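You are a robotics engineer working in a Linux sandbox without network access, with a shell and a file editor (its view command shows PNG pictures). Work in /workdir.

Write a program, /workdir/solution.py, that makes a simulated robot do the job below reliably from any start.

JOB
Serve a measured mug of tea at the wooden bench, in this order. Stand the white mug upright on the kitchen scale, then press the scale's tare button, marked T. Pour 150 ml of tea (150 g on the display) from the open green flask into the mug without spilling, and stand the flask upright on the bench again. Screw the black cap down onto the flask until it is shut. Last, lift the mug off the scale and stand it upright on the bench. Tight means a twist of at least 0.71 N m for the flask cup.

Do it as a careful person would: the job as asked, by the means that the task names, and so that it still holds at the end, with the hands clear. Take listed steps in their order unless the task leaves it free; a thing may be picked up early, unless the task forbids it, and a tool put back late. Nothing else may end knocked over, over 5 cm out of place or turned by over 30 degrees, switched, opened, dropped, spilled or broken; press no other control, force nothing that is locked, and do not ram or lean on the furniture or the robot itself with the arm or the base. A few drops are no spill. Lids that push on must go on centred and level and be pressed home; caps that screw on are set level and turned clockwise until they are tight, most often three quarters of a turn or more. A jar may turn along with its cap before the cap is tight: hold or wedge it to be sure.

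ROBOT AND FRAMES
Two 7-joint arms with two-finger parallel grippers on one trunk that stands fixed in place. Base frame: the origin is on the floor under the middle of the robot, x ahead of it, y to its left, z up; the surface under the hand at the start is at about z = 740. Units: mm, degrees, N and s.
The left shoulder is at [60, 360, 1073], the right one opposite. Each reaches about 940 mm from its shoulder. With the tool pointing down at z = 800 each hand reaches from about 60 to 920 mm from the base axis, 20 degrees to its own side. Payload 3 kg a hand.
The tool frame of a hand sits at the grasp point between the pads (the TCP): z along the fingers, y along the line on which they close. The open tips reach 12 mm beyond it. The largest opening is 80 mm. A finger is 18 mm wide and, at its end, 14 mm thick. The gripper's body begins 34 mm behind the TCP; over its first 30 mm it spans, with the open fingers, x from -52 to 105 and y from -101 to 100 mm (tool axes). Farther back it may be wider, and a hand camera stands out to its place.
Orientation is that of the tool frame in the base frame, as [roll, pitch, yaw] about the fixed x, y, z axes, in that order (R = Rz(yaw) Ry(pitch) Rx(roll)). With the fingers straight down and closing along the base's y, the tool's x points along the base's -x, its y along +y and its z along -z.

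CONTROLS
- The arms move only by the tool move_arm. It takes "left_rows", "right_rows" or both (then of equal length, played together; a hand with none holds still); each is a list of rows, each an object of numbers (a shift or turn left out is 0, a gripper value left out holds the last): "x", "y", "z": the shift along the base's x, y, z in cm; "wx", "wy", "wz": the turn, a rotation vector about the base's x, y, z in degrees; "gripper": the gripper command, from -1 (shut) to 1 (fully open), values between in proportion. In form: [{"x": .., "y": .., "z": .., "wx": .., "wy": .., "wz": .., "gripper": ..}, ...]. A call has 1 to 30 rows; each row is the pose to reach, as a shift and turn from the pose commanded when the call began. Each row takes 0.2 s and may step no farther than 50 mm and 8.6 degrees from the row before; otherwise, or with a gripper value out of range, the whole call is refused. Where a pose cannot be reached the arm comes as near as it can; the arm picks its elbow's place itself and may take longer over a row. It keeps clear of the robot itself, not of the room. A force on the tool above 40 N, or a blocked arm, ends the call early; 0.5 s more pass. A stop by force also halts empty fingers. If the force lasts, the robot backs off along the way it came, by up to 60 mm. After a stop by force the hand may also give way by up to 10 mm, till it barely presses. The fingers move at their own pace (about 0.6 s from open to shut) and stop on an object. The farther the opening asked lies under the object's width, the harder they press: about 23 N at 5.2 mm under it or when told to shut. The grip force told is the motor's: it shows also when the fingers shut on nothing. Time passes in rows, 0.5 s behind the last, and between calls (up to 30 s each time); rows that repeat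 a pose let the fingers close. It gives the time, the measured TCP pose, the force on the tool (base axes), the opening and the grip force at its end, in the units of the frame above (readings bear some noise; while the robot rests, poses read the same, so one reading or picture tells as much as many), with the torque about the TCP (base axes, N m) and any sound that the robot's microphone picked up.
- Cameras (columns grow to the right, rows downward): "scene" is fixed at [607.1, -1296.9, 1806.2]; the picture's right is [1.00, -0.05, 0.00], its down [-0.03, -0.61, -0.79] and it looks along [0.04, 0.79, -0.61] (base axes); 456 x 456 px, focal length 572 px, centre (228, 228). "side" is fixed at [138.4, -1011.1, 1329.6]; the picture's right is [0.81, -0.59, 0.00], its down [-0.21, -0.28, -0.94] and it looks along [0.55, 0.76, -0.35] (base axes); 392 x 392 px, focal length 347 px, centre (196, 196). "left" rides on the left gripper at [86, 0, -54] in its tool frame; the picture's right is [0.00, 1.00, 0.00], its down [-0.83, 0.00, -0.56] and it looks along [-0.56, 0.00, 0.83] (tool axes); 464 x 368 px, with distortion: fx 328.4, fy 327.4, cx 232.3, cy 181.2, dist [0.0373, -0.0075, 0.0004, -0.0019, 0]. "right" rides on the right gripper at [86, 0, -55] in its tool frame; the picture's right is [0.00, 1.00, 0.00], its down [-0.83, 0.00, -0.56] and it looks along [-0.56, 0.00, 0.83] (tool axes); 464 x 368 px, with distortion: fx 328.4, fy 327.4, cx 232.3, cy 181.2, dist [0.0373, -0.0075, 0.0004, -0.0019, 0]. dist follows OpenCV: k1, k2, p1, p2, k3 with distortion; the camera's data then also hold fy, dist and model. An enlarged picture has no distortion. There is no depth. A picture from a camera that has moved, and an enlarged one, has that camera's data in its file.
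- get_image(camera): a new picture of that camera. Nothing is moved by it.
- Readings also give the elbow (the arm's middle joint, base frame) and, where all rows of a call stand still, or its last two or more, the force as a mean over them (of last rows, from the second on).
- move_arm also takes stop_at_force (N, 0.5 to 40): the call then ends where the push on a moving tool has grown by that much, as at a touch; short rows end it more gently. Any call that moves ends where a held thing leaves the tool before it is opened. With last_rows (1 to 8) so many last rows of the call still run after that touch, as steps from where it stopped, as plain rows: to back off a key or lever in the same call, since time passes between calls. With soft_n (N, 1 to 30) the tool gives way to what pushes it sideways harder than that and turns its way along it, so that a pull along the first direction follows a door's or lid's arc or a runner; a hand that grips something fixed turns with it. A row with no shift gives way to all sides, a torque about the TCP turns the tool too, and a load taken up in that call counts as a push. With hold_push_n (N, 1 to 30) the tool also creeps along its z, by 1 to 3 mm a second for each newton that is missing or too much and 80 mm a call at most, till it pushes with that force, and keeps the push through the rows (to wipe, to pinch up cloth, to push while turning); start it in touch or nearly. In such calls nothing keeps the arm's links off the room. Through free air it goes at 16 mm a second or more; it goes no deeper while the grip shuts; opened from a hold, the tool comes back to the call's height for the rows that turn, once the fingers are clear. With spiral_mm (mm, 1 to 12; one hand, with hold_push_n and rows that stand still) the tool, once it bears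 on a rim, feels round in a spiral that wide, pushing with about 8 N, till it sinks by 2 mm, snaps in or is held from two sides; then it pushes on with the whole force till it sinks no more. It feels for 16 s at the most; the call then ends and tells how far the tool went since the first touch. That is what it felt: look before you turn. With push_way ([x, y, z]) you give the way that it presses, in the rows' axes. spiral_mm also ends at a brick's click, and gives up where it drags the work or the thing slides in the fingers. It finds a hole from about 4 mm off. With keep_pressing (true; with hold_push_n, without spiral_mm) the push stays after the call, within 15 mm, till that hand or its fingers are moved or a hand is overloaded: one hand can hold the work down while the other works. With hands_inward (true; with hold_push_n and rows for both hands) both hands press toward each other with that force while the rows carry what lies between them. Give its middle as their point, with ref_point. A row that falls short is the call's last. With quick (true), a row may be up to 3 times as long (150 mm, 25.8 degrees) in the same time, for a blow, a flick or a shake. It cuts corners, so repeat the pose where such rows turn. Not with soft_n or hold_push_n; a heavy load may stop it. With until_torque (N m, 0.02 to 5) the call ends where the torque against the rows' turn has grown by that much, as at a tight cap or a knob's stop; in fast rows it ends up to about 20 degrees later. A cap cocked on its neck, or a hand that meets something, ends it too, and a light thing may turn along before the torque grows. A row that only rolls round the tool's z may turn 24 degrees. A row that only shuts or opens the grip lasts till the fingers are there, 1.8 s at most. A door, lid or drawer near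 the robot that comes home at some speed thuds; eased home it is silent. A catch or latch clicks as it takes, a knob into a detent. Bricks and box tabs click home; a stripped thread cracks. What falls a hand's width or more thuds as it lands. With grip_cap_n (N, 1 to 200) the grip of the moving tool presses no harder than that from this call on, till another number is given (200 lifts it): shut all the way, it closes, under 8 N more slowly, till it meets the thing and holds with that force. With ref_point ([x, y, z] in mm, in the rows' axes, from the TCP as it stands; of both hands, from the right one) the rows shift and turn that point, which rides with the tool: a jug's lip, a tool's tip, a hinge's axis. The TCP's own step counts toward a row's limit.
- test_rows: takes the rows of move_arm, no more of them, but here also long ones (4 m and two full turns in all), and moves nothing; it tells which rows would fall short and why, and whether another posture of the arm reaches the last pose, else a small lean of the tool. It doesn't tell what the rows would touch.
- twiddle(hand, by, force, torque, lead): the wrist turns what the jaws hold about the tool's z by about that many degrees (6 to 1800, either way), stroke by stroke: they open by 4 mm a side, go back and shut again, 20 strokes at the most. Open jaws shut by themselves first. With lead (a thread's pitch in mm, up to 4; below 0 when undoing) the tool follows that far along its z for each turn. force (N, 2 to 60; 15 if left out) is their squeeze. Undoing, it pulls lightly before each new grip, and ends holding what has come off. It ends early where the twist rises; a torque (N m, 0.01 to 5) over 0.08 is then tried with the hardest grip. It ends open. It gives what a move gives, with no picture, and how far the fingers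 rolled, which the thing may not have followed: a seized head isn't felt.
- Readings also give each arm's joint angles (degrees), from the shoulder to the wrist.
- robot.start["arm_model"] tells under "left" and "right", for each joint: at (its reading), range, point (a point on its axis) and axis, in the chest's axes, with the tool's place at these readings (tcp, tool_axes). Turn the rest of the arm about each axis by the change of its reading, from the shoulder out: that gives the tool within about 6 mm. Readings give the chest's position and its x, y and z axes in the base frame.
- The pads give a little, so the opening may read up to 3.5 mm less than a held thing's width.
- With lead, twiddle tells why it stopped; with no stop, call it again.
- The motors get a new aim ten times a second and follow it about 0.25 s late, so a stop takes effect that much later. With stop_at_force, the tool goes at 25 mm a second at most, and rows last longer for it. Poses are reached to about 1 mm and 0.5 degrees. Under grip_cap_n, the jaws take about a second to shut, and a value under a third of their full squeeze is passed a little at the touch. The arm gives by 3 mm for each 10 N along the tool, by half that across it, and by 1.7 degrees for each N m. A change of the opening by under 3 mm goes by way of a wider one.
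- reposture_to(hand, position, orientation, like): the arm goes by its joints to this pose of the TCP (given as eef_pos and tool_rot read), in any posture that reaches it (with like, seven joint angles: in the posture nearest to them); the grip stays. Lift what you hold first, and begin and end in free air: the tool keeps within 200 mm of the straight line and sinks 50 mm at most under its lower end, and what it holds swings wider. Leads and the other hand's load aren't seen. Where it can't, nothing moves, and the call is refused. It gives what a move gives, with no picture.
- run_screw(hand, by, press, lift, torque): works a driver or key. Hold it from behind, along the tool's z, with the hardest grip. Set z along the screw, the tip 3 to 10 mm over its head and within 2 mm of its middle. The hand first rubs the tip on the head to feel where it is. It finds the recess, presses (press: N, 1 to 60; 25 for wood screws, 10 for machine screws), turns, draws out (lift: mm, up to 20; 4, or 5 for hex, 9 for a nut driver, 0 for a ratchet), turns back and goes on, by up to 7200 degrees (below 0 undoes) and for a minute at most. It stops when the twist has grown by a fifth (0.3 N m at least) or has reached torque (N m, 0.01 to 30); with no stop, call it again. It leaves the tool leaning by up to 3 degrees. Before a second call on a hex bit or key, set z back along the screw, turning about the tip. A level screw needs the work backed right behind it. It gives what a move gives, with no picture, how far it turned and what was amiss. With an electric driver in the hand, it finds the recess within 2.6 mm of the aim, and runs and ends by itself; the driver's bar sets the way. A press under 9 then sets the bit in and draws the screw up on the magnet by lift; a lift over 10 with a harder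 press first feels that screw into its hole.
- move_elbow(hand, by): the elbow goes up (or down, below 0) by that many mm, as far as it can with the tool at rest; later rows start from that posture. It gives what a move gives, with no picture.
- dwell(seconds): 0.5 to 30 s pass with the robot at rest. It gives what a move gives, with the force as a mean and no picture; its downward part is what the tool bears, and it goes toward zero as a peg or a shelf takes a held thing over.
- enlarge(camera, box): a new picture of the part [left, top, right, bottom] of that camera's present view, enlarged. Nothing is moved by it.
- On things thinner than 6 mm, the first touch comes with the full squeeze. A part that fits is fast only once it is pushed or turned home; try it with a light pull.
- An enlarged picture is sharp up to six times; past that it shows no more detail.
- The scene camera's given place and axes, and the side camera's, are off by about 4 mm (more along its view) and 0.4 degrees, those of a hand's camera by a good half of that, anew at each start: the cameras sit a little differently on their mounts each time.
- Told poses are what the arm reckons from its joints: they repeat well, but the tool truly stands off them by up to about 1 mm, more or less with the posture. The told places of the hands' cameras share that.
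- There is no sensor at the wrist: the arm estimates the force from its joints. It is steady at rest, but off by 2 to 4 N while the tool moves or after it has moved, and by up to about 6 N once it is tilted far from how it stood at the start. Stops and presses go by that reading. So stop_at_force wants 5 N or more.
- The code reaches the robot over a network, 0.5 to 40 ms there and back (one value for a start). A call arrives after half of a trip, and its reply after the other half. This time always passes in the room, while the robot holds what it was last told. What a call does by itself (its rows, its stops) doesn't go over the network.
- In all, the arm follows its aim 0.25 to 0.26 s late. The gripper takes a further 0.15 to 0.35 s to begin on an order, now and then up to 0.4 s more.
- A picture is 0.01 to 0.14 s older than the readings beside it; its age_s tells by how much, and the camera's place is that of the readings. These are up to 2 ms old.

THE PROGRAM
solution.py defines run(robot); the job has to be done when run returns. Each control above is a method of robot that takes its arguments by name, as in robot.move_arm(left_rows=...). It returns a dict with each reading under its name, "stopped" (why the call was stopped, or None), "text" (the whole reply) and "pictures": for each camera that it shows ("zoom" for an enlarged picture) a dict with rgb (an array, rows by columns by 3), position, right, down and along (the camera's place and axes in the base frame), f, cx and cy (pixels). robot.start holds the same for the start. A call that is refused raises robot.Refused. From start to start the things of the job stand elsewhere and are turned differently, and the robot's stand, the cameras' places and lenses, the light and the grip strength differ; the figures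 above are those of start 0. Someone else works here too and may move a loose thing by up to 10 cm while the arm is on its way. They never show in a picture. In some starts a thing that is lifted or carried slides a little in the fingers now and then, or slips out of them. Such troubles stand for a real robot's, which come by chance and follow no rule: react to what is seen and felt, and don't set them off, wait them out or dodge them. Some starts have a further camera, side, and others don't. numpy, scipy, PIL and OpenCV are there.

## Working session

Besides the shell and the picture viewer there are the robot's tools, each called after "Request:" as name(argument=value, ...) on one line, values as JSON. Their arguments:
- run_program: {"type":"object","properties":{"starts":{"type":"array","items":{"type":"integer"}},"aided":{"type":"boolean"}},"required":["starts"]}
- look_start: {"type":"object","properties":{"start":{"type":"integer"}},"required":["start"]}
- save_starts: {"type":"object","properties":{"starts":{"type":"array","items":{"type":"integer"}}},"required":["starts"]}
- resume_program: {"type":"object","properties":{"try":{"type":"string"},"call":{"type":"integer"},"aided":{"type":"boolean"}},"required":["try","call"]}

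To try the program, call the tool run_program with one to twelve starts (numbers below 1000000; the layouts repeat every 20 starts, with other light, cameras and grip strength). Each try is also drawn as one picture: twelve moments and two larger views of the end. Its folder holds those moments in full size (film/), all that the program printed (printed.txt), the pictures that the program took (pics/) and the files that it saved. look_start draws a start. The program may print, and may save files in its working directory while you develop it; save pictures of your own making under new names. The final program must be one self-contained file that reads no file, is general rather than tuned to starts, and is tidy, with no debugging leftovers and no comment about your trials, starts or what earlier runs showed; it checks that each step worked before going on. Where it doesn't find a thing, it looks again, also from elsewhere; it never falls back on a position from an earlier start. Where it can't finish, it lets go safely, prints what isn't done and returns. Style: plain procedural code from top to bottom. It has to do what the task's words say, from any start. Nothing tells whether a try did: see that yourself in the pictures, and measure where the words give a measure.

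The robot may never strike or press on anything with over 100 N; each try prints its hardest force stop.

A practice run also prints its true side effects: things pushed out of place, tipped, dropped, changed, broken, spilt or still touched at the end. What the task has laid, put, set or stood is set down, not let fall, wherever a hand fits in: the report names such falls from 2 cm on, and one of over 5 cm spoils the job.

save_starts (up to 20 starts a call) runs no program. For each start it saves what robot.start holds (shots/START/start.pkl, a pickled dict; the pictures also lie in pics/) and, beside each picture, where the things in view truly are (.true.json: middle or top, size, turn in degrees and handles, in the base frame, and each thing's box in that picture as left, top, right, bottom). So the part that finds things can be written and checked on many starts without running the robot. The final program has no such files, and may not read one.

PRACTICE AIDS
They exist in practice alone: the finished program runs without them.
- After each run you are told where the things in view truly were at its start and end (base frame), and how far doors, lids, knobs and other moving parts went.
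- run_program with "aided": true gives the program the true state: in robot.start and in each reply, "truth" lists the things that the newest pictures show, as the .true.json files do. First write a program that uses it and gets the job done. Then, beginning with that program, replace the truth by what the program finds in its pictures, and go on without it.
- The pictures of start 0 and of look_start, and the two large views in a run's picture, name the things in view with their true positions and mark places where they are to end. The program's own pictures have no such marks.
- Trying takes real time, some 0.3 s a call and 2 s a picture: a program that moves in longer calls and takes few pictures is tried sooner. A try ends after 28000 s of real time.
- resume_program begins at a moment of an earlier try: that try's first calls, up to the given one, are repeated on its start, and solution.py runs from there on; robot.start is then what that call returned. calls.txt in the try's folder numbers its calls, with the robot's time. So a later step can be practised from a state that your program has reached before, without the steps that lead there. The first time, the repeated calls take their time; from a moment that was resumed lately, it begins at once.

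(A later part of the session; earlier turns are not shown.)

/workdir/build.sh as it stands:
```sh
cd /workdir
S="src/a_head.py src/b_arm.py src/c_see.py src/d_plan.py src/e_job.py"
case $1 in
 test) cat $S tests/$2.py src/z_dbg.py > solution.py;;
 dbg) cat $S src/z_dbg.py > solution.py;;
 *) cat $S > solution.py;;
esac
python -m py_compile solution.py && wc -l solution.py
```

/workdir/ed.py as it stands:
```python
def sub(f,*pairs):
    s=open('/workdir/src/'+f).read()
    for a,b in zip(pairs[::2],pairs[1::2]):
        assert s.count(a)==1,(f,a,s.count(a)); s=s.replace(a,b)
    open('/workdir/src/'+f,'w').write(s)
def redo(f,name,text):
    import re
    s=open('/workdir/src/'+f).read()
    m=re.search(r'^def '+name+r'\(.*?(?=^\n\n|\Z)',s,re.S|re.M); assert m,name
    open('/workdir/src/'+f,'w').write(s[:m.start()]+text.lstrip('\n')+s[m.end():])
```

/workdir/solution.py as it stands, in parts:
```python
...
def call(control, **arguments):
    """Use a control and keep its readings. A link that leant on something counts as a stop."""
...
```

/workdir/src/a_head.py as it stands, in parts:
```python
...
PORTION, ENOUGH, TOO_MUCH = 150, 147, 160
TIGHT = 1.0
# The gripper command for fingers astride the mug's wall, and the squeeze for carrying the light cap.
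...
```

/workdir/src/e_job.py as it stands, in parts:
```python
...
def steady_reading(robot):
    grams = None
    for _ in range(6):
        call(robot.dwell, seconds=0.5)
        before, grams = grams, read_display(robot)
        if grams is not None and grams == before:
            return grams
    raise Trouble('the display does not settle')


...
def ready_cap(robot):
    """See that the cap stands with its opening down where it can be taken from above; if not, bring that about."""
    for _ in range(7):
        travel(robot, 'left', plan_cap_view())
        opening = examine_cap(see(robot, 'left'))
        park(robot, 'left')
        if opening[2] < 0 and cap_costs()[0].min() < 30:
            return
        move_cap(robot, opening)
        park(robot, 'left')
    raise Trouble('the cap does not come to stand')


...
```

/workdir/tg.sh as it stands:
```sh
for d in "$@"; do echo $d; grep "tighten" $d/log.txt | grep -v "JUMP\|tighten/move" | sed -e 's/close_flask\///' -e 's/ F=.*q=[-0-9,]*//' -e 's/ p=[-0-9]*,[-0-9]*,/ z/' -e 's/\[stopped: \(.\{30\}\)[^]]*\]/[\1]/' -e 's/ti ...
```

```bash
cd /workdir; N=14 sh tg.sh runs/036_*
```

```text
runs/036_start124
64 99s /grip l z982 HOLD=3,-0 w74.5 fy-123.0 t0 cy67.0 cz976.0 Tz=0.07/-0.60 tw=0.33 ff=36 yaw=151
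65 107s  l z980 HOLD=3,-0 w74.5 fy-124.0 t0 cy-53.0 cz975.0 Tz=0.12/-0.40 tw=0.26 ff=36 yaw=31
66 109s /grip l z981 HOLD=3,-0 w74.5 fy-124.0 t0 cy-53.0 cz975.0 Tz=0.11/-0.21 tw=0.16 ff=37 yaw=31
69 116s /grip l z982 HOLD=3,-0 w74.5 fy-124.0 t0 cy-53.0 cz975.0 Tz=0.08/-0.57 tw=0.32 ff=36 yaw=151
70 123s  l z981 HOLD=3,-0 w74.5 fy-124.0 t0 cy-173.0 cz973.0 Tz=0.13/-0.52 tw=0.33 ff=36 yaw=31
71 125s /grip l z981 HOLD=3,-0 w74.5 fy-124.0 t0 cy-173.0 cz973.0 Tz=0.02/-0.45 tw=0.24 ff=36 yaw=31
74 131s /grip l z982 HOLD=3,-0 w74.5 fy-124.0 t0 cy-173.0 cz973.0 Tz=0.14/-0.45 tw=0.30 ff=36 yaw=151
75 137s  l z981 [stopped in row 27 (left hand):] [stopped in row 27 (left hand): the torque grew by the amount asked; the commanded pose is now the measured one] HOLD=3,-0 w74.5 fy-123.0 t0 
76 137s  l z981 HOLD=3,-0 w74.5 fy-125.0 t0 cy85.0 cz972.0 Tz=0.52/-0.90 tw=0.71 ff=36 yaw=49
77 138s  l z981 HOLD=3,1 w74.5 fy-125.0 t0 cy83.0 cz972.0 Tz=0.75/-0.92 tw=0.83 ff=36 yaw=47
78 139s  l z981 HOLD=3,-0 w74.5 fy-125.0 t0 cy80.0 cz972.0 Tz=0.88/-1.12 tw=1.00 ff=36 yaw=44
79 140s  l z981 HOLD=3,-0 w74.5 fy-126.0 t0 cy77.0 cz972.0 Tz=0.89/-1.13 tw=1.01 ff=36 yaw=41
80 140s  l z981 HOLD=3,-0 w74.5 fy-126.0 t0 cy75.0 cz972.0 Tz=1.12/-1.21 tw=1.17 ff=36 yaw=38
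81 141s  l z981 HOLD=3,1 w74.3 fy-128.0 t0 cy72.0 cz972.0 Tz=1.24/-1.53 tw=1.39 ff=36 yaw=36
runs/036_start126
133 211s /grip l z981 HOLD=5,0 w73.8 fy-168.0 t0 cy-75.0 cz976.0 Tz=0.16/-0.11 tw=0.14 ff=28 yaw=149
134 218s  l z980 HOLD=5,0 w73.8 fy-168.0 t0 cy165.0 cz975.0 Tz=0.00/-0.30 tw=0.15 ff=28 yaw=29
135 220s /grip l z980 HOLD=4,0 w73.8 fy-168.0 t0 cy165.0 cz975.0 Tz=0.00/-0.25 tw=0.12 ff=28 yaw=29
138 226s /grip l z983 HOLD=5,0 w73.8 fy-168.0 t0 cy165.0 cz975.0 Tz=0.05/-0.21 tw=0.13 ff=28 yaw=149
139 233s  l z981 HOLD=5,0 w73.8 fy-168.0 t0 cy45.0 cz973.0 Tz=0.10/-0.09 tw=0.10 ff=28 yaw=29
140 235s /grip l z981 HOLD=5,0 w73.8 fy-168.0 t0 cy45.0 cz973.0 Tz=0.12/0.05 tw=0.03 ff=28 yaw=29
143 242s /grip l z982 HOLD=4,0 w73.6 fy-168.0 t0 cy45.0 cz973.0 Tz=0.00/-0.01 tw=0.01 ff=28 yaw=149
144 248s  l z981 [stopped in row 26 (left hand):] [stopped in row 26 (left hand): the torque grew by the amount asked; the commanded pose is now the measured one] HOLD=4,1 w73.6 fy-168.0 t0 
145 248s  l z981 HOLD=4,1 w73.6 fy-169.0 t0 cy-57.0 cz972.0 Tz=0.67/-0.68 tw=0.68 ff=28 yaw=46
146 249s  l z981 HOLD=4,1 w73.6 fy-169.0 t0 cy-60.0 cz972.0 Tz=0.83/-0.73 tw=0.78 ff=27 yaw=44
147 250s  l z981 HOLD=4,1 w73.6 fy-170.0 t0 cy-63.0 cz972.0 Tz=0.85/-0.93 tw=0.89 ff=28 yaw=41
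148 250s  l z981 HOLD=4,0 w73.6 fy-170.0 t0 cy-65.0 cz972.0 Tz=0.96/-0.97 tw=0.96 ff=28 yaw=38
149 251s  l z981 HOLD=4,0 w73.6 fy-170.0 t0 cy-68.0 cz972.0 Tz=1.20/-1.24 tw=1.22 ff=28 yaw=35
runs/036_start129
69 119s /grip l z980 HOLD=3,-1 w73.9 fy-21.0 t0 cy-170.0 cz973.0 Tz=0.00/-0.42 tw=0.21 ff=29 yaw=30
72 126s /grip l z982 HOLD=3,-1 w73.9 fy-21.0 t0 cy-170.0 cz973.0 Tz=-0.06/-0.44 tw=0.19 ff=30 yaw=150
73 131s  l z981 [stopped in row 26 (left hand):] [stopped in row 26 (left hand): the torque grew by the amount asked; the commanded pose is now the measured one] HOLD=3,-0 w73.9 fy-21.0 t0 c
74 132s  l z981 HOLD=3,-0 w73.9 fy-23.0 t0 cy90.0 cz972.0 Tz=0.52/-0.75 tw=0.64 ff=30 yaw=49
75 133s  l z981 HOLD=3,-0 w73.9 fy-23.0 t0 cy87.0 cz972.0 Tz=0.66/-0.91 tw=0.79 ff=29 yaw=46
76 134s  l z981 HOLD=3,-0 w73.9 fy-23.0 t0 cy84.0 cz972.0 Tz=0.84/-1.03 tw=0.94 ff=29 yaw=44
77 134s  l z981 HOLD=3,-1 w73.9 fy-23.0 t0 cy81.0 cz972.0 Tz=0.85/-1.10 tw=0.98 ff=29 yaw=41
78 135s  l z981 HOLD=4,-1 w73.3 fy-26.0 t0 cy77.0 cz972.0 Tz=0.43/-0.88 tw=0.66 ff=26 yaw=37
79 136s  l z981 HOLD=4,-0 w72.8 fy-28.0 t0 cy75.0 cz972.0 Tz=0.75/-1.20 tw=0.97 ff=25 yaw=35
80 137s /grip l z981 HOLD=4,-1 w73.0 fy-27.0 t0 cy76.0 cz972.0 Tz=-0.02/-0.35 tw=0.16 ff=26 yaw=33
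82 143s /grip l z982 HOLD=3,-1 w73.0 fy-27.0 t0 cy76.0 cz972.0 Tz=0.04/-0.36 tw=0.20 ff=26 yaw=150
83 144s  l z982 [stopped in row 2 (left hand): ] [stopped in row 2 (left hand): the torque grew by the amount asked; the commanded pose is now the measured one] HOLD=3,-0 w73.0 fy-27.0 t0 cy
84 145s  l z982 HOLD=3,-0 w73.0 fy-29.0 t0 cy73.0 cz972.0 Tz=0.26/-0.68 tw=0.47 ff=26 yaw=147
85 146s  l z982 HOLD=3,-0 w73.0 fy-30.0 t0 cy71.0 cz972.0 Tz=1.09/-1.31 tw=1.20 ff=25 yaw=145
runs/036_start158
64 98s /grip l z982 HOLD=3,-2 w74.5 fy144.0 t0 cy65.0 cz976.0 Tz=0.24/0.13 tw=0.05 ff=22 yaw=154
65 104s  l z981 HOLD=3,-2 w74.5 fy143.0 t0 cy-55.0 cz975.0 Tz=0.27/0.12 tw=0.08 ff=22 yaw=34
66 106s /grip l z981 HOLD=3,-2 w74.5 fy144.0 t0 cy-55.0 cz975.0 Tz=0.18/0.10 tw=0.04 ff=22 yaw=34
69 112s /grip l z982 HOLD=3,-2 w74.5 fy144.0 t0 cy-55.0 cz975.0 Tz=0.05/0.28 tw=-0.12 ff=22 yaw=154
70 120s  l z981 HOLD=3,-2 w74.5 fy143.0 t0 cy-175.0 cz973.0 Tz=0.10/0.08 tw=0.01 ff=22 yaw=34
71 122s /grip l z981 HOLD=3,-2 w74.5 fy144.0 t0 cy-174.0 cz973.0 Tz=0.00/0.39 tw=-0.20 ff=22 yaw=34
74 129s /grip l z982 HOLD=3,-2 w74.5 fy144.0 t0 cy-174.0 cz973.0 Tz=-0.07/0.24 tw=-0.15 ff=22 yaw=154
75 138s  l z981 [stopped in row 26 (left hand):] [stopped in row 26 (left hand): the torque grew by the amount asked; the commanded pose is now the measured one] HOLD=3,-2 w74.5 fy143.0 t0 c
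76 139s  l z981 HOLD=3,-1 w74.5 fy142.0 t0 cy84.0 cz972.0 Tz=0.52/-0.39 tw=0.46 ff=22 yaw=52
77 140s  l z981 HOLD=4,-1 w74.5 fy142.0 t0 cy81.0 cz972.0 Tz=0.75/-0.42 tw=0.58 ff=22 yaw=50
78 140s  l z981 HOLD=4,-2 w74.5 fy142.0 t0 cy79.0 cz972.0 Tz=1.02/-0.56 tw=0.79 ff=22 yaw=47
79 141s  l z981 HOLD=4,-2 w74.5 fy142.0 t0 cy76.0 cz972.0 Tz=1.14/-0.65 tw=0.90 ff=22 yaw=44
```

```bash
cd /workdir; cat > e3.py <<'EOF'
from ed import *
sub('a_head.py', 'TIGHT = 1.0', 'TIGHT = 0.95')
sub('e_job.py', """            for _ in range(6):
                call(robot.move_arm, left_rows=[{'wz': -3.0}])""", """            for _ in range(7):
                call(robot.move_arm, left_rows=[{'wz': -3.0}])""")
EOF
python e3.py; sh build.sh final; awk 'length>120' solution.py; cp solution.py final_v2.py; diff final_v1.py final_v2.py; python -m pyflakes solution.py 2>&1 | head
```

```text
1300 solution.py
18c18
< TIGHT = 1.0
---
> TIGHT = 0.95
1136a1137,1141
> def twist():
>     """The twist between the two hands about the upright, in N m."""
>     return (state['left_torque'][2] - state['right_torque'][2]) / 2
> 
> 
1138,1142c1143,1153
<     """Press and turn the cap down its thread in long strokes, then twist it until it turns no more."""
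<     stroke = [{'wz': -7.0 * k} for k in range(1, 21)]
<     for _ in range(2):
<         grip(robot, 'left', -1)
<         stopped = call(robot.move_arm, left_rows=stroke, hold_push_n=8, until_torque=0.7 * TIGHT)['stopped']
---
>     """Press and turn the cap down its thread in long strokes, and in short steps once it begins to bind."""
>     stroke = [{'wz': -4.0 * k} for k in range(1, 31)]
>     for _ in range(8):
>         if grip(robot, 'left', -1) < 64 or not 72 < state['right_grip_width'] < 78:
>             raise Trouble('the flask and its cap are not firm in the hands')
>         slack = twist()
>         if call(robot.move_arm, left_rows=stroke, hold_push_n=8, until_torque=TIGHT / 2)['stopped']:
>             for _ in range(7):
>                 call(robot.move_arm, left_rows=[{'wz': -3.0}])
>                 if twist() - slack > TIGHT:
>                     return
1145,1154d1155
<         if stopped:
<             break
<     for _ in range(5):
<         if not 72 < state['right_grip_width'] < 78:
<             raise Trouble('the flask is not firm in the right hand')
<         reply = call(robot.twiddle, hand='left', by=720, force=23, torque=TIGHT, lead=3)
<         if reply['stopped'] and 'torque' not in reply['stopped']:
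<             raise Trouble('the turning was stopped: ' + reply['stopped'])
<         if reply['stopped'] and abs(reply['fingers rolled']) < 20:
<             return
python3.13: No module named pyflakes
```

Request:
run_program(starts=[164,165,166,167,168,169,170,171,172,173,174,175])

```text
start 164: the program ran to its end; ended at 332 s after 290 calls; force stops 0; side effects: none; picture: runs/037_start164/film.png
truly, at the start (base frame, mm): mug middle [632.0, -248.0, 787.0], turned -167.0 degrees; kitchen scale pan top [848.0, -104.0, 758.0], turned -90.0 degrees; kitchen scale tare button middle [744.0, -159.0, 759.0], slid to -0.0 (shut 0.0, open 2.0); vacuum flask middle [910.0, 166.0, 866.0], turned -107.0 degrees; side bench top [790.0, 0.0, 740.0], turned 90.0 degrees
truly, at the end (base frame, mm): mug middle [743.0, -316.0, 787.0], turned 160.0 degrees; kitchen scale pan top [848.0, -104.0, 758.0], turned -90.0 degrees; kitchen scale tare button middle [744.0, -159.0, 759.0], slid to -0.0 (shut 0.0, open 2.0); vacuum flask middle [600.0, 81.0, 866.0], turned -120.0 degrees; side bench top [790.0, 0.0, 740.0], turned 90.0 degrees; flask cup middle [600.0, 81.0, 972.0], turned 78.0 degrees
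truly, parts that move: kitchen scale tare button slides from 0 (shut) to 2 (open) mm: -0 at the start, -0 to 1.4 on the way, -0 at the end
While trying to pour the tea: the flask has slid in the fingers.
Done: 152 g of tea served, flask shut.

start 165: the program ran to its end; ended at 305 s after 279 calls; force stops 0; side effects: none; picture: runs/037_start165/film.png
truly, at the start (base frame, mm): mug middle [535.0, -341.0, 787.0], turned 52.0 degrees; kitchen scale pan top [798.0, -165.0, 758.0], turned -90.0 degrees; kitchen scale tare button middle [694.0, -220.0, 759.0], slid to -0.0 (shut 0.0, open 2.0); vacuum flask middle [507.0, 217.0, 866.0], turned 15.0 degrees; side bench top [740.0, -50.0, 740.0], turned 90.0 degrees; flask cup middle [620.0, 250.0, 773.0], turned 90.0 degrees
truly, at the end (base frame, mm): mug middle [778.0, -400.0, 787.0], turned 8.0 degrees; kitchen scale pan top [798.0, -165.0, 758.0], turned -90.0 degrees; kitchen scale tare button middle [694.0, -220.0, 759.0], slid to -0.0 (shut 0.0, open 2.0); vacuum flask middle [540.0, 20.0, 866.0], turned -20.0 degrees; side bench top [740.0, -50.0, 740.0], turned 90.0 degrees; flask cup middle [540.0, 20.0, 972.0], turned 77.0 degrees
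truly, parts that move: kitchen scale tare button slides from 0 (shut) to 2 (open) mm: -0 at the start, -0 to 1.3 on the way, -0 at the end
Done: 150 g of tea served, flask shut.

start 166: the program ran to its end; ended at 296 s after 274 calls; force stops 0; side effects: none; picture: runs/037_start166/film.png
truly, at the start (base frame, mm): mug middle [514.0, -222.0, 787.0], turned -127.0 degrees; kitchen scale pan top [739.0, -150.0, 758.0], turned -90.0 degrees; kitchen scale tare button middle [635.0, -205.0, 759.0], slid to -0.0 (shut 0.0, open 2.0); vacuum flask middle [688.0, 50.0, 866.0], turned -159.0 degrees; side bench top [540.0, -100.0, 740.0], turned 90.0 degrees; flask cup middle [420.0, 200.0, 773.0], turned 90.0 degrees
truly, at the end (base frame, mm): mug middle [662.0, -357.0, 787.0], turned 164.0 degrees; kitchen scale pan top [739.0, -150.0, 758.0], turned -90.0 degrees; kitchen scale tare button middle [635.0, -205.0, 759.0], slid to -0.0 (shut 0.0, open 2.0); vacuum flask middle [524.0, 0.0, 866.0], turned 177.0 degrees; side bench top [540.0, -100.0, 740.0], turned 90.0 degrees; flask cup middle [524.0, 0.0, 972.0], turned 111.0 degrees
truly, parts that move: kitchen scale tare button slides from 0 (shut) to 2 (open) mm: -0 at the start, -0 to 1.5 on the way, -0 at the end
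Done: 149 g of tea served, flask shut.

start 167: the program ran to its end; ended at 301 s after 276 calls; force stops 0; side effects: none; picture: runs/037_start167/film.png
truly, at the start (base frame, mm): mug middle [513.0, -250.0, 787.0], turned 135.0 degrees; kitchen scale pan top [667.0, 0.0, 758.0], turned -90.0 degrees; kitchen scale tare button middle [563.0, -55.0, 759.0], slid to -0.0 (shut 0.0, open 2.0); vacuum flask middle [574.0, 157.0, 866.0], turned -19.0 degrees; side bench top [740.0, 50.0, 740.0], turned 90.0 degrees; flask cup middle [620.0, 350.0, 773.0], turned 90.0 degrees; kitchen scale middle [649.0, 0.0, 749.0], turned -90.0 degrees
truly, at the end (base frame, mm): mug middle [662.0, -239.0, 787.0], turned 170.0 degrees; kitchen scale pan top [667.0, 0.0, 758.0], turned -90.0 degrees; kitchen scale tare button middle [563.0, -55.0, 759.0], slid to -0.0 (shut 0.0, open 2.0); vacuum flask middle [521.0, 159.0, 866.0], turned -19.0 degrees; side bench top [740.0, 50.0, 740.0], turned 90.0 degrees; flask cup middle [521.0, 159.0, 972.0], turned 65.0 degrees
truly, parts that move: kitchen scale tare button slides from 0 (shut) to 2 (open) mm: -0 at the start, -0 to 1.5 on the way, -0 at the end
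Done: 150 g of tea served, flask shut.

start 168: the program ran to its end; ended at 297 s after 277 calls; force stops 0; side effects: none; picture: runs/037_start168/film.png
truly, at the start (base frame, mm): mug middle [636.0, -486.0, 787.0], turned -74.0 degrees; kitchen scale pan top [798.0, -107.0, 758.0], turned -90.0 degrees; kitchen scale tare button middle [694.0, -162.0, 759.0], slid to -0.0 (shut 0.0, open 2.0); vacuum flask middle [794.0, 78.0, 866.0], turned -103.0 degrees; side bench top [740.0, 0.0, 740.0], turned 90.0 degrees
truly, at the end (base frame, mm): mug middle [775.0, -326.0, 787.0], turned -27.0 degrees; kitchen scale pan top [798.0, -107.0, 758.0], turned -90.0 degrees; kitchen scale tare button middle [694.0, -162.0, 759.0], slid to -0.0 (shut 0.0, open 2.0); vacuum flask middle [561.0, 61.0, 866.0], turned -113.0 degrees; side bench top [740.0, 0.0, 740.0], turned 90.0 degrees; flask cup middle [561.0, 61.0, 972.0], turned 77.0 degrees
truly, parts that move: kitchen scale tare button slides from 0 (shut) to 2 (open) mm: -0 at the start, -0 to 1.5 on the way, -0 at the end
Done: 151 g of tea served, flask shut.

start 169: the program ran to its end; ended at 304 s after 279 calls; force stops 0; side effects: none; picture: runs/037_start169/film.png
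truly, at the start (base frame, mm): mug middle [644.0, -428.0, 787.0], turned -9.0 degrees; kitchen scale pan top [722.0, -100.0, 758.0], turned -90.0 degrees; kitchen scale tare button middle [618.0, -155.0, 759.0], slid to -0.0 (shut 0.0, open 2.0); vacuum flask middle [656.0, 134.0, 866.0], turned -6.0 degrees; side bench top [790.0, -50.0, 740.0], turned 90.0 degrees
truly, at the end (base frame, mm): mug middle [738.0, -324.0, 787.0], turned 3.0 degrees; kitchen scale pan top [722.0, -100.0, 758.0], turned -90.0 degrees; kitchen scale tare button middle [618.0, -155.0, 759.0], slid to -0.0 (shut 0.0, open 2.0); vacuum flask middle [581.0, 58.0, 866.0], turned -29.0 degrees; side bench top [790.0, -50.0, 740.0], turned 90.0 degrees; flask cup middle [581.0, 58.0, 972.0], turned 72.0 degrees
truly, parts that move: kitchen scale tare button slides from 0 (shut) to 2 (open) mm: -0 at the start, -0 to 1.4 on the way, -0 at the end
Done: 154 g of tea served, flask shut.

start 170: the program ran to its end; ended at 302 s after 270 calls; force stops 0; side effects: none; picture: runs/037_start170/film.png
truly, at the start (base frame, mm): mug middle [700.0, -450.0, 787.0], turned -136.0 degrees; kitchen scale pan top [798.0, -42.0, 758.0], turned -90.0 degrees; kitchen scale tare button middle [694.0, -97.0, 759.0], slid to -0.0 (shut 0.0, open 2.0); vacuum flask middle [639.0, 132.0, 866.0], turned -15.0 degrees; side bench top [740.0, 50.0, 740.0], turned 90.0 degrees; flask cup middle [620.0, 350.0, 773.0], turned 90.0 degrees
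truly, at the end (base frame, mm): mug middle [747.0, -291.0, 787.0], turned -137.0 degrees; kitchen scale pan top [798.0, -42.0, 758.0], turned -90.0 degrees; kitchen scale tare button middle [694.0, -97.0, 759.0], slid to -0.0 (shut 0.0, open 2.0); vacuum flask middle [541.0, 118.0, 866.0], turned -13.0 degrees; side bench top [740.0, 50.0, 740.0], turned 90.0 degrees; flask cup middle [541.0, 118.0, 972.0], turned 72.0 degrees
truly, parts that move: kitchen scale tare button slides from 0 (shut) to 2 (open) mm: -0 at the start, -0 to 1.5 on the way, -0 at the end
Done: 150 g of tea served, flask shut.

start 171: the program ran to its end; ended at 888 s after 603 calls; force stops 0; side effects: none; picture: runs/037_start171/film.png
truly, at the start (base frame, mm): mug middle [668.0, -366.0, 787.0], turned 116.0 degrees; kitchen scale pan top [712.0, -50.0, 758.0], turned -90.0 degrees; kitchen scale tare button middle [608.0, -105.0, 759.0], slid to -0.0 (shut 0.0, open 2.0); vacuum flask middle [722.0, 329.0, 866.0], turned -33.0 degrees; side bench top [740.0, 0.0, 740.0], turned 90.0 degrees
truly, at the end (base frame, mm): mug middle [700.0, -40.0, 805.0], turned 131.0 degrees; kitchen scale pan top [712.0, -50.0, 758.0], turned -90.0 degrees; kitchen scale tare button middle [608.0, -105.0, 759.0], slid to -0.0 (shut 0.0, open 2.0); vacuum flask middle [541.0, 340.0, 866.0], turned -40.0 degrees; side bench top [740.0, 0.0, 740.0], turned 90.0 degrees
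truly, parts that move: kitchen scale tare button slides from 0 (shut) to 2 (open) mm: -0 at the start, -0 to 1.4 on the way, -0 at the end
While trying to screw the cap on: the cap has slipped out of the fingers.
While trying to screw the cap on: the cap has slipped out of the fingers.
While trying to screw the cap on: the cap has slipped out of the fingers.
While trying to screw the cap on: no room or reach to move the cap.
While trying to screw the cap on: no room or reach to move the cap.
While trying to screw the cap on: no room or reach to move the cap.
While trying to screw the cap on: no room or reach to move the cap.
While trying to screw the cap on: no room or reach to move the cap.
While trying to screw the cap on: no room or reach to move the cap.
While trying to screw the cap on: no room or reach to move the cap.
Not done: screw the cap on; stand the mug on the bench.

start 172: the program ran to its end; ended at 307 s after 276 calls; force stops 0; side effects: none; picture: runs/037_start172/film.png
truly, at the start (base frame, mm): mug middle [559.0, -148.0, 787.0], turned -96.0 degrees; kitchen scale pan top [891.0, 0.0, 758.0], turned -90.0 degrees; kitchen scale tare button middle [787.0, -55.0, 759.0], slid to -0.0 (shut 0.0, open 2.0); vacuum flask middle [821.0, 400.0, 866.0], turned 97.0 degrees; side bench top [690.0, 50.0, 740.0], turned 90.0 degrees
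truly, at the end (base frame, mm): mug middle [754.0, -257.0, 787.0], turned -103.0 degrees; kitchen scale pan top [891.0, 0.0, 758.0], turned -90.0 degrees; kitchen scale tare button middle [787.0, -55.0, 759.0], slid to -0.0 (shut 0.0, open 2.0); vacuum flask middle [523.0, 120.0, 866.0], turned 75.0 degrees; side bench top [690.0, 50.0, 740.0], turned 90.0 degrees; flask cup middle [523.0, 120.0, 972.0], turned 76.0 degrees
truly, parts that move: kitchen scale tare button slides from 0 (shut) to 2 (open) mm: -0 at the start, -0 to 1.4 on the way, -0 at the end
Done: 152 g of tea served, flask shut.

start 173: the program ran to its end; ended at 302 s after 273 calls; force stops 0; side effects: none; picture: runs/037_start173/film.png
truly, at the start (base frame, mm): mug middle [725.0, -392.0, 787.0], turned 34.0 degrees; kitchen scale pan top [748.0, -59.0, 758.0], turned -90.0 degrees; kitchen scale tare button middle [644.0, -114.0, 759.0], slid to -0.0 (shut 0.0, open 2.0); vacuum flask middle [513.0, 207.0, 866.0], turned 97.0 degrees; side bench top [690.0, 50.0, 740.0], turned 90.0 degrees
truly, at the end (base frame, mm): mug middle [777.0, -276.0, 787.0], turned 21.0 degrees; kitchen scale pan top [748.0, -59.0, 758.0], turned -90.0 degrees; kitchen scale tare button middle [644.0, -114.0, 759.0], slid to -0.0 (shut 0.0, open 2.0); vacuum flask middle [502.0, 119.0, 866.0], turned 86.0 degrees; side bench top [690.0, 50.0, 740.0], turned 90.0 degrees; flask cup middle [502.0, 119.0, 972.0], turned 73.0 degrees
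truly, parts that move: kitchen scale tare button slides from 0 (shut) to 2 (open) mm: -0 at the start, -0 to 1.4 on the way, -0 at the end
Done: 151 g of tea served, flask shut.

start 174: the program ran to its end; ended at 302 s after 263 calls; force stops 0; side effects: none; picture: runs/037_start174/film.png
truly, at the start (base frame, mm): mug middle [513.0, -402.0, 787.0], turned 33.0 degrees; kitchen scale pan top [636.0, -100.0, 758.0], turned -90.0 degrees; kitchen scale tare button middle [532.0, -155.0, 759.0], slid to -0.0 (shut 0.0, open 2.0); vacuum flask middle [489.0, 259.0, 866.0], turned 133.0 degrees; side bench top [740.0, -50.0, 740.0], turned 90.0 degrees; kitchen scale middle [618.0, -100.0, 749.0], turned -90.0 degrees
truly, at the end (base frame, mm): mug middle [657.0, -316.0, 787.0], turned 22.0 degrees; kitchen scale pan top [636.0, -100.0, 758.0], turned -90.0 degrees; kitchen scale tare button middle [532.0, -155.0, 759.0], slid to -0.0 (shut 0.0, open 2.0); vacuum flask middle [541.0, 59.0, 866.0], turned 93.0 degrees; side bench top [740.0, -50.0, 740.0], turned 90.0 degrees; flask cup middle [541.0, 59.0, 972.0], turned 80.0 degrees
truly, parts that move: kitchen scale tare button slides from 0 (shut) to 2 (open) mm: -0 at the start, -0 to 1.4 on the way, -0 at the end
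Done: 149 g of tea served, flask shut.

start 175: the program ran to its end; ended at 382 s after 318 calls; force stops 0; side effects: none; picture: runs/037_start175/film.png
truly, at the start (base frame, mm): mug middle [541.0, -274.0, 787.0], turned 16.0 degrees; kitchen scale pan top [798.0, -206.0, 758.0], turned -90.0 degrees; kitchen scale tare button middle [694.0, -261.0, 759.0], slid to -0.0 (shut 0.0, open 2.0); vacuum flask middle [658.0, -41.0, 866.0], turned -134.0 degrees; side bench top [740.0, 0.0, 740.0], turned 90.0 degrees; flask cup middle [620.0, 300.0, 773.0], turned 90.0 degrees; kitchen scale middle [780.0, -206.0, 749.0], turned -90.0 degrees
truly, at the end (base frame, mm): mug middle [778.0, -441.0, 787.0], turned -2.0 degrees; kitchen scale pan top [798.0, -206.0, 758.0], turned -90.0 degrees; kitchen scale tare button middle [694.0, -261.0, 759.0], slid to -0.0 (shut 0.0, open 2.0); vacuum flask middle [659.0, 39.0, 866.0], turned -136.0 degrees; side bench top [740.0, 0.0, 740.0], turned 90.0 degrees; flask cup middle [659.0, 39.0, 972.0], turned 80.0 degrees
truly, parts that move: kitchen scale tare button slides from 0 (shut) to 2 (open) mm: -0 at the start, -0 to 1.4 on the way, -0 at the end
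While trying to pour the tea: the flask has slid in the fingers.
While trying to stand the mug on the bench: the mug has slid in the fingers.
Done: 155 g of tea served, flask shut.
```

View /workdir/runs/037_start171/film.png

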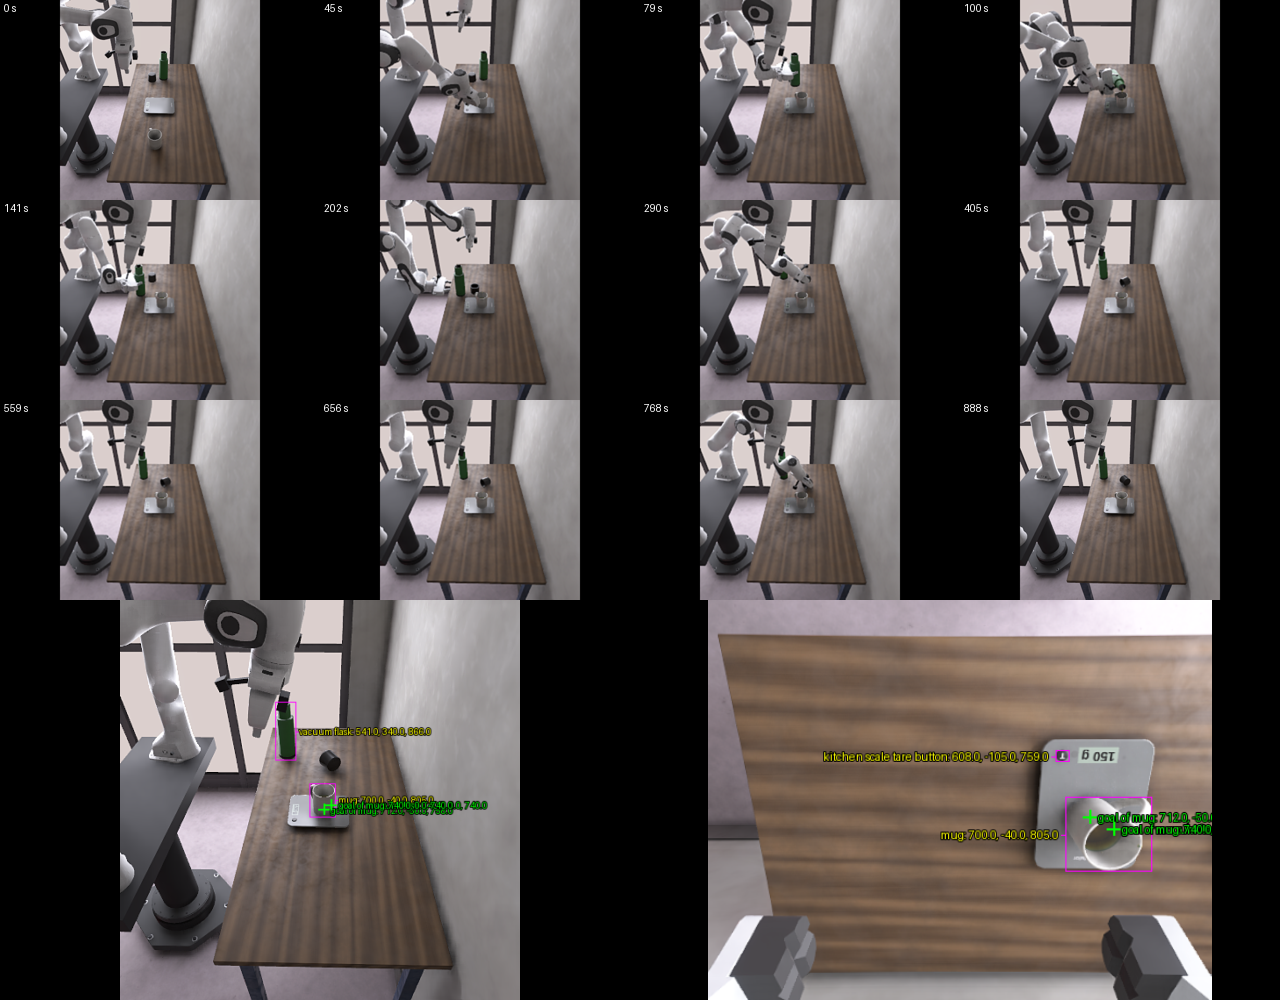

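```bash
cd /workdir
ls runs/037_start171/pics | grep png | grep -v zoom | sed 's/.png//' | tr '\n' ' '; cat mont.py
```

```text
000_left 000_right 000_scene 000_side 003_left 004_right 005_left 006_right 009_right 011_right 017_right 019_right 022_right 024_right 026_right 033_right 035_right 038_right 047_right 054_left 055_right 061_left 063_left 072_left 077_left 079_right 083_left 085_left 087_left 197_left 205_left 210_left 211_right 215_left 222_right 224_right 230_left 233_left 235_left 243_left 254_left 255_right 256_left 258_right 262_left 264_left 271_left 277_left 284_left 293_left 316_left 322_left 345_left 352_left 375_left 382_left 405_left 411_left 424_left 425_right 426_left 427_right 430_left 436_left 458_left 466_left 488_left 494_left 516_left 524_left 546_left 552_left 574_left 581_left 593_left 594_right 595_left 596_right 598_left 602_left 603_right 604_left 605_right 607_left 612_left 613_right 614_left 615_right 617_left 621_left 622_right 623_left 624_right 626_left 630_left 631_right 632_left 633_right 636_left 640_left 641_right 642_left 643_right 645_left 649_left 650_right 651_left 652_right 654_left import sys
from PIL import Image, ImageDraw
out=sys.argv[1]; cols=int(sys.argv[2]); sc=float(sys.argv[3]); fs=sys.argv[4:]
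ims=[Image.open(f).convert('RGB') for f in fs]
ims=[i.resize((int(i.width*sc),int(i.height*sc)),Image.LANCZOS) for i in ims]
w=max(i.width for i in ims);h=max(i.height for i in ims)
M=Image.new('RGB',(w*cols,h*((len(ims)+cols-1)//cols)))
for k,i in enumerate(ims):
    ImageDraw.Draw(i).text((2,2),fs[k][-22:],fill=(255,255,0)); M.paste(i,((k%cols)*w,(k//cols)*h))
M.save(out)
```

```bash
cd /workdir; P=runs/037_start171/pics; python mont.py m171.png 5 0.55 $(for n in 254 284 293 316 322 345 352 375 382 405 411 424 430 436 458 466 488 494 516 524 546 552 574 581 654; do echo $P/${n}_left.png; done); cat $P/654_left.json | cut -c1-600; cat t33.py | head -40
```

```text
{"position": [615.3, 257.8, 956.4], "right": [0.178, 0.984, 0.0037], "down": [0.815, -0.1495, 0.5599], "along": [0.5514, -0.0967, -0.8286], "f": 328.4, "cx": 232.3, "cy": 181.2, "fy": 327.4, "dist": [0.0373, -0.0075, 0.0004, -0.0019, 0], "model": "radial", "age_s": 0.038}
from sim import *
L=layout(11); state.update(S0); z=lambda p,h=BENCH:np.r_[p,h].astype(float)
world.update({'scale':z(L['pan'],PAN),'scale turn':0,'mug':z(L['pan'],PAN),'handle':L['handle'],'flask':z([541,104]),'cap':z(L['cap']),'bench':(L['bench']-[285,585],L['bench']+[285,585])})
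for h in HANDS: goto(h,lookout(h),DOWN_POSTURE)
for x,y in ((800,300),(860,300),(920,150),(920,350),(975,300)):
    world['cap']=z([x,y]); o=[]
    for op in [UP,-UP]+list(toward(np.arange(0,360,30.))):
        LOG.clear(); plan_cap_move(op); o.append(min(LOG[0],999))
    print(x,y,' '.join('%3d'%c for c in o))
```

View /workdir/m171.png

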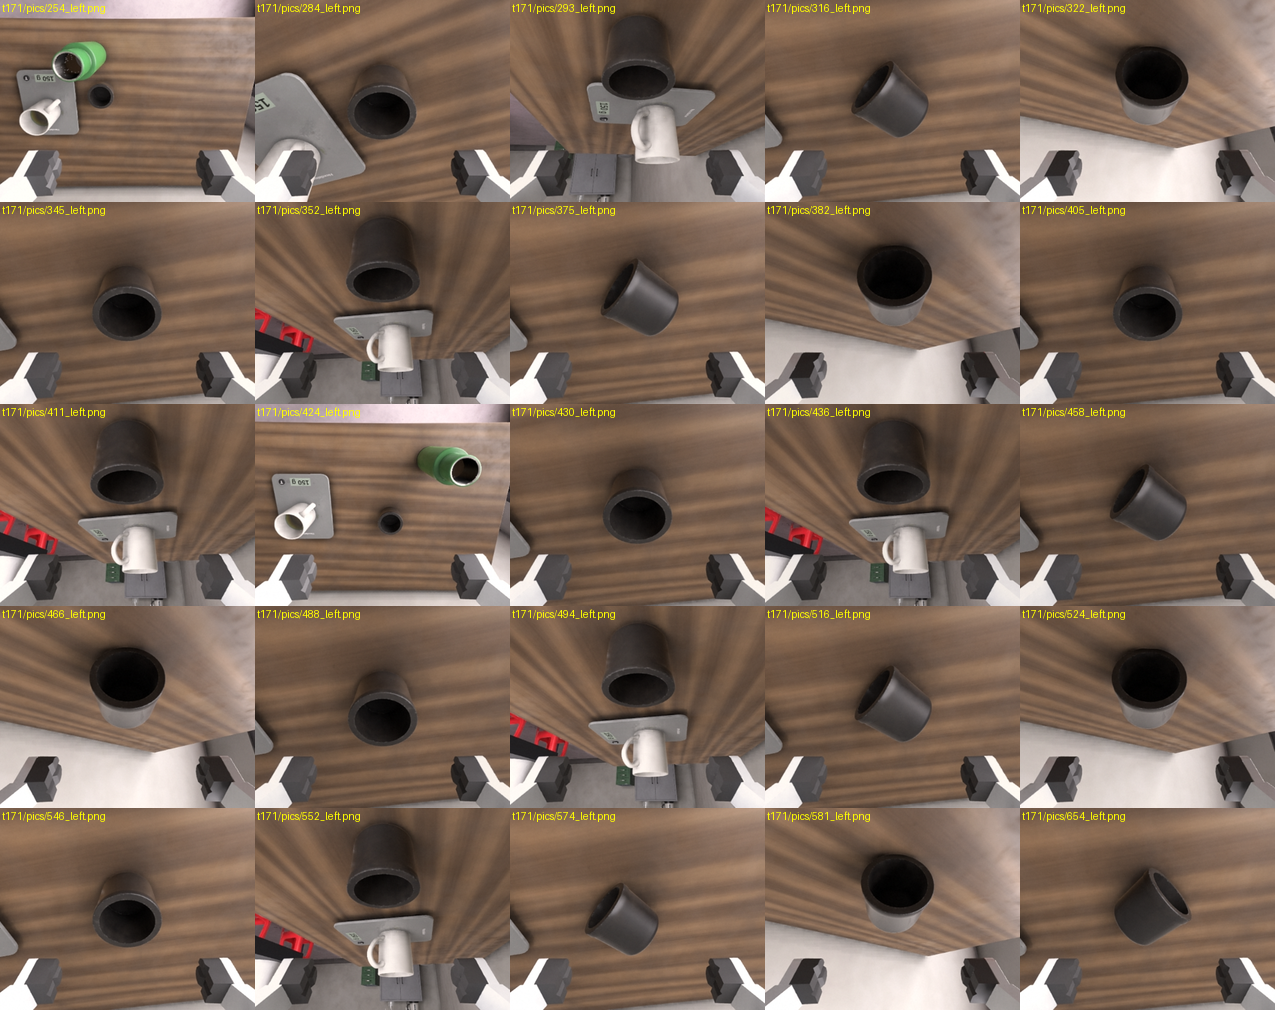

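```bash
cd /workdir; cat sim.py | head -40; cp -r src src_bak5
```

```text
import sys,pickle,time,numpy as np
src=''.join(open('/workdir/src/'+f).read() for f in('a_head.py','b_arm.py','d_plan.py'))
exec(src)
from lay import layout
S0=pickle.load(open('/workdir/shots/0/start.pkl','rb'))
LOG=[]
_ch=cheapest
def cheapest(cost,what):
    LOG.append(cost.min()); return cost.argmin()
def setq(h,q):
    p,R,_,_=chain(h,q[None]); state[h+'_joint angles']=q; state[h+'_eef_pos']=p[0]
    import warnings
    with warnings.catch_warnings():
        warnings.simplefilter('ignore'); state[h+'_tool_rot']=Rotation.from_matrix(R[0]).as_euler('xyz',degrees=True)
TR=[]
def goto(h,pose,seed=None):
    if seed is not None: setq(h,solve(h,pose,seed[None],40)[0][0]); return
    a=pose_of(h); q=joints_of(h)[None]
    for k in range(1,11): q,e=solve(h,between(a,pose,k/10),q,5)
    setq(h,q[0])
def trav(h,pose,load=None,skip=()):
    here=pose_of(h)
    height, rise, sink = grid(np.arange(min(here[0][2], pose[0][2]), 1260, 40), (0, 1), (0, 1)).T
    route = [here, above(here, rise * (height - here[0][2])), above(pose, sink * (height - pose[0][2])), pose]
    cost, q = strain(h, route, joints_of(h), skip, 80, load, parts=6)
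    length = sum(np.linalg.norm(b[0] - a[0], axis=-1) for a, b in zip(route, route[1:]))
    b=(cost + length / 300).argmin(); TR.append(cost[b]); setq(h,q[b])
def random_layout(r):
    while 1:
        b=np.array([r.choice([540,690,740,740,790,790]),r.choice([-100,-50,0,50])])
        pan=np.array([r.uniform(max(600,b[0]-135),min(915,b[0]+200)),r.uniform(-210,0)])
        f=np.array([r.uniform(max(460,b[0]-240),min(910,b[0]+160)),r.uniform(-45,400)]); cap=b+[-120,300]
        m=np.array([r.uniform(max(495,b[0]-235),min(810,b[0]+170)),r.uniform(-490,-125)])
        ds=lambda p:np.linalg.norm(np.maximum(abs(p-pan+[18,0])-[110,85],0))
        if ds(f)>55 and np.linalg.norm(f-cap)>100 and ds(m)>85 and np.linalg.norm(f-m)>200 and ds(cap)>60 and np.linalg.norm(pan)<920:
            return dict(bench=b,pan=pan,mug=m,handle=r.uniform(-180,180),flask=f,cap=cap)
def trial(L):
    state.update(S0); held['slide']=0; LOG.clear(); TR.clear(); z=lambda p,h=BENCH:np.r_[p,h].astype(float)
    world.update({'scale':z(L['pan'],PAN),'scale turn':0,'mug':z(L['mug']),'handle':L['handle'],'flask':z(L['flask']),'cap':z(L['cap']),'bench':(L['bench']-[280,580],L['bench']+[280,580])})
    for h in HANDS: goto(h,lookout(h),DOWN_POSTURE)
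```

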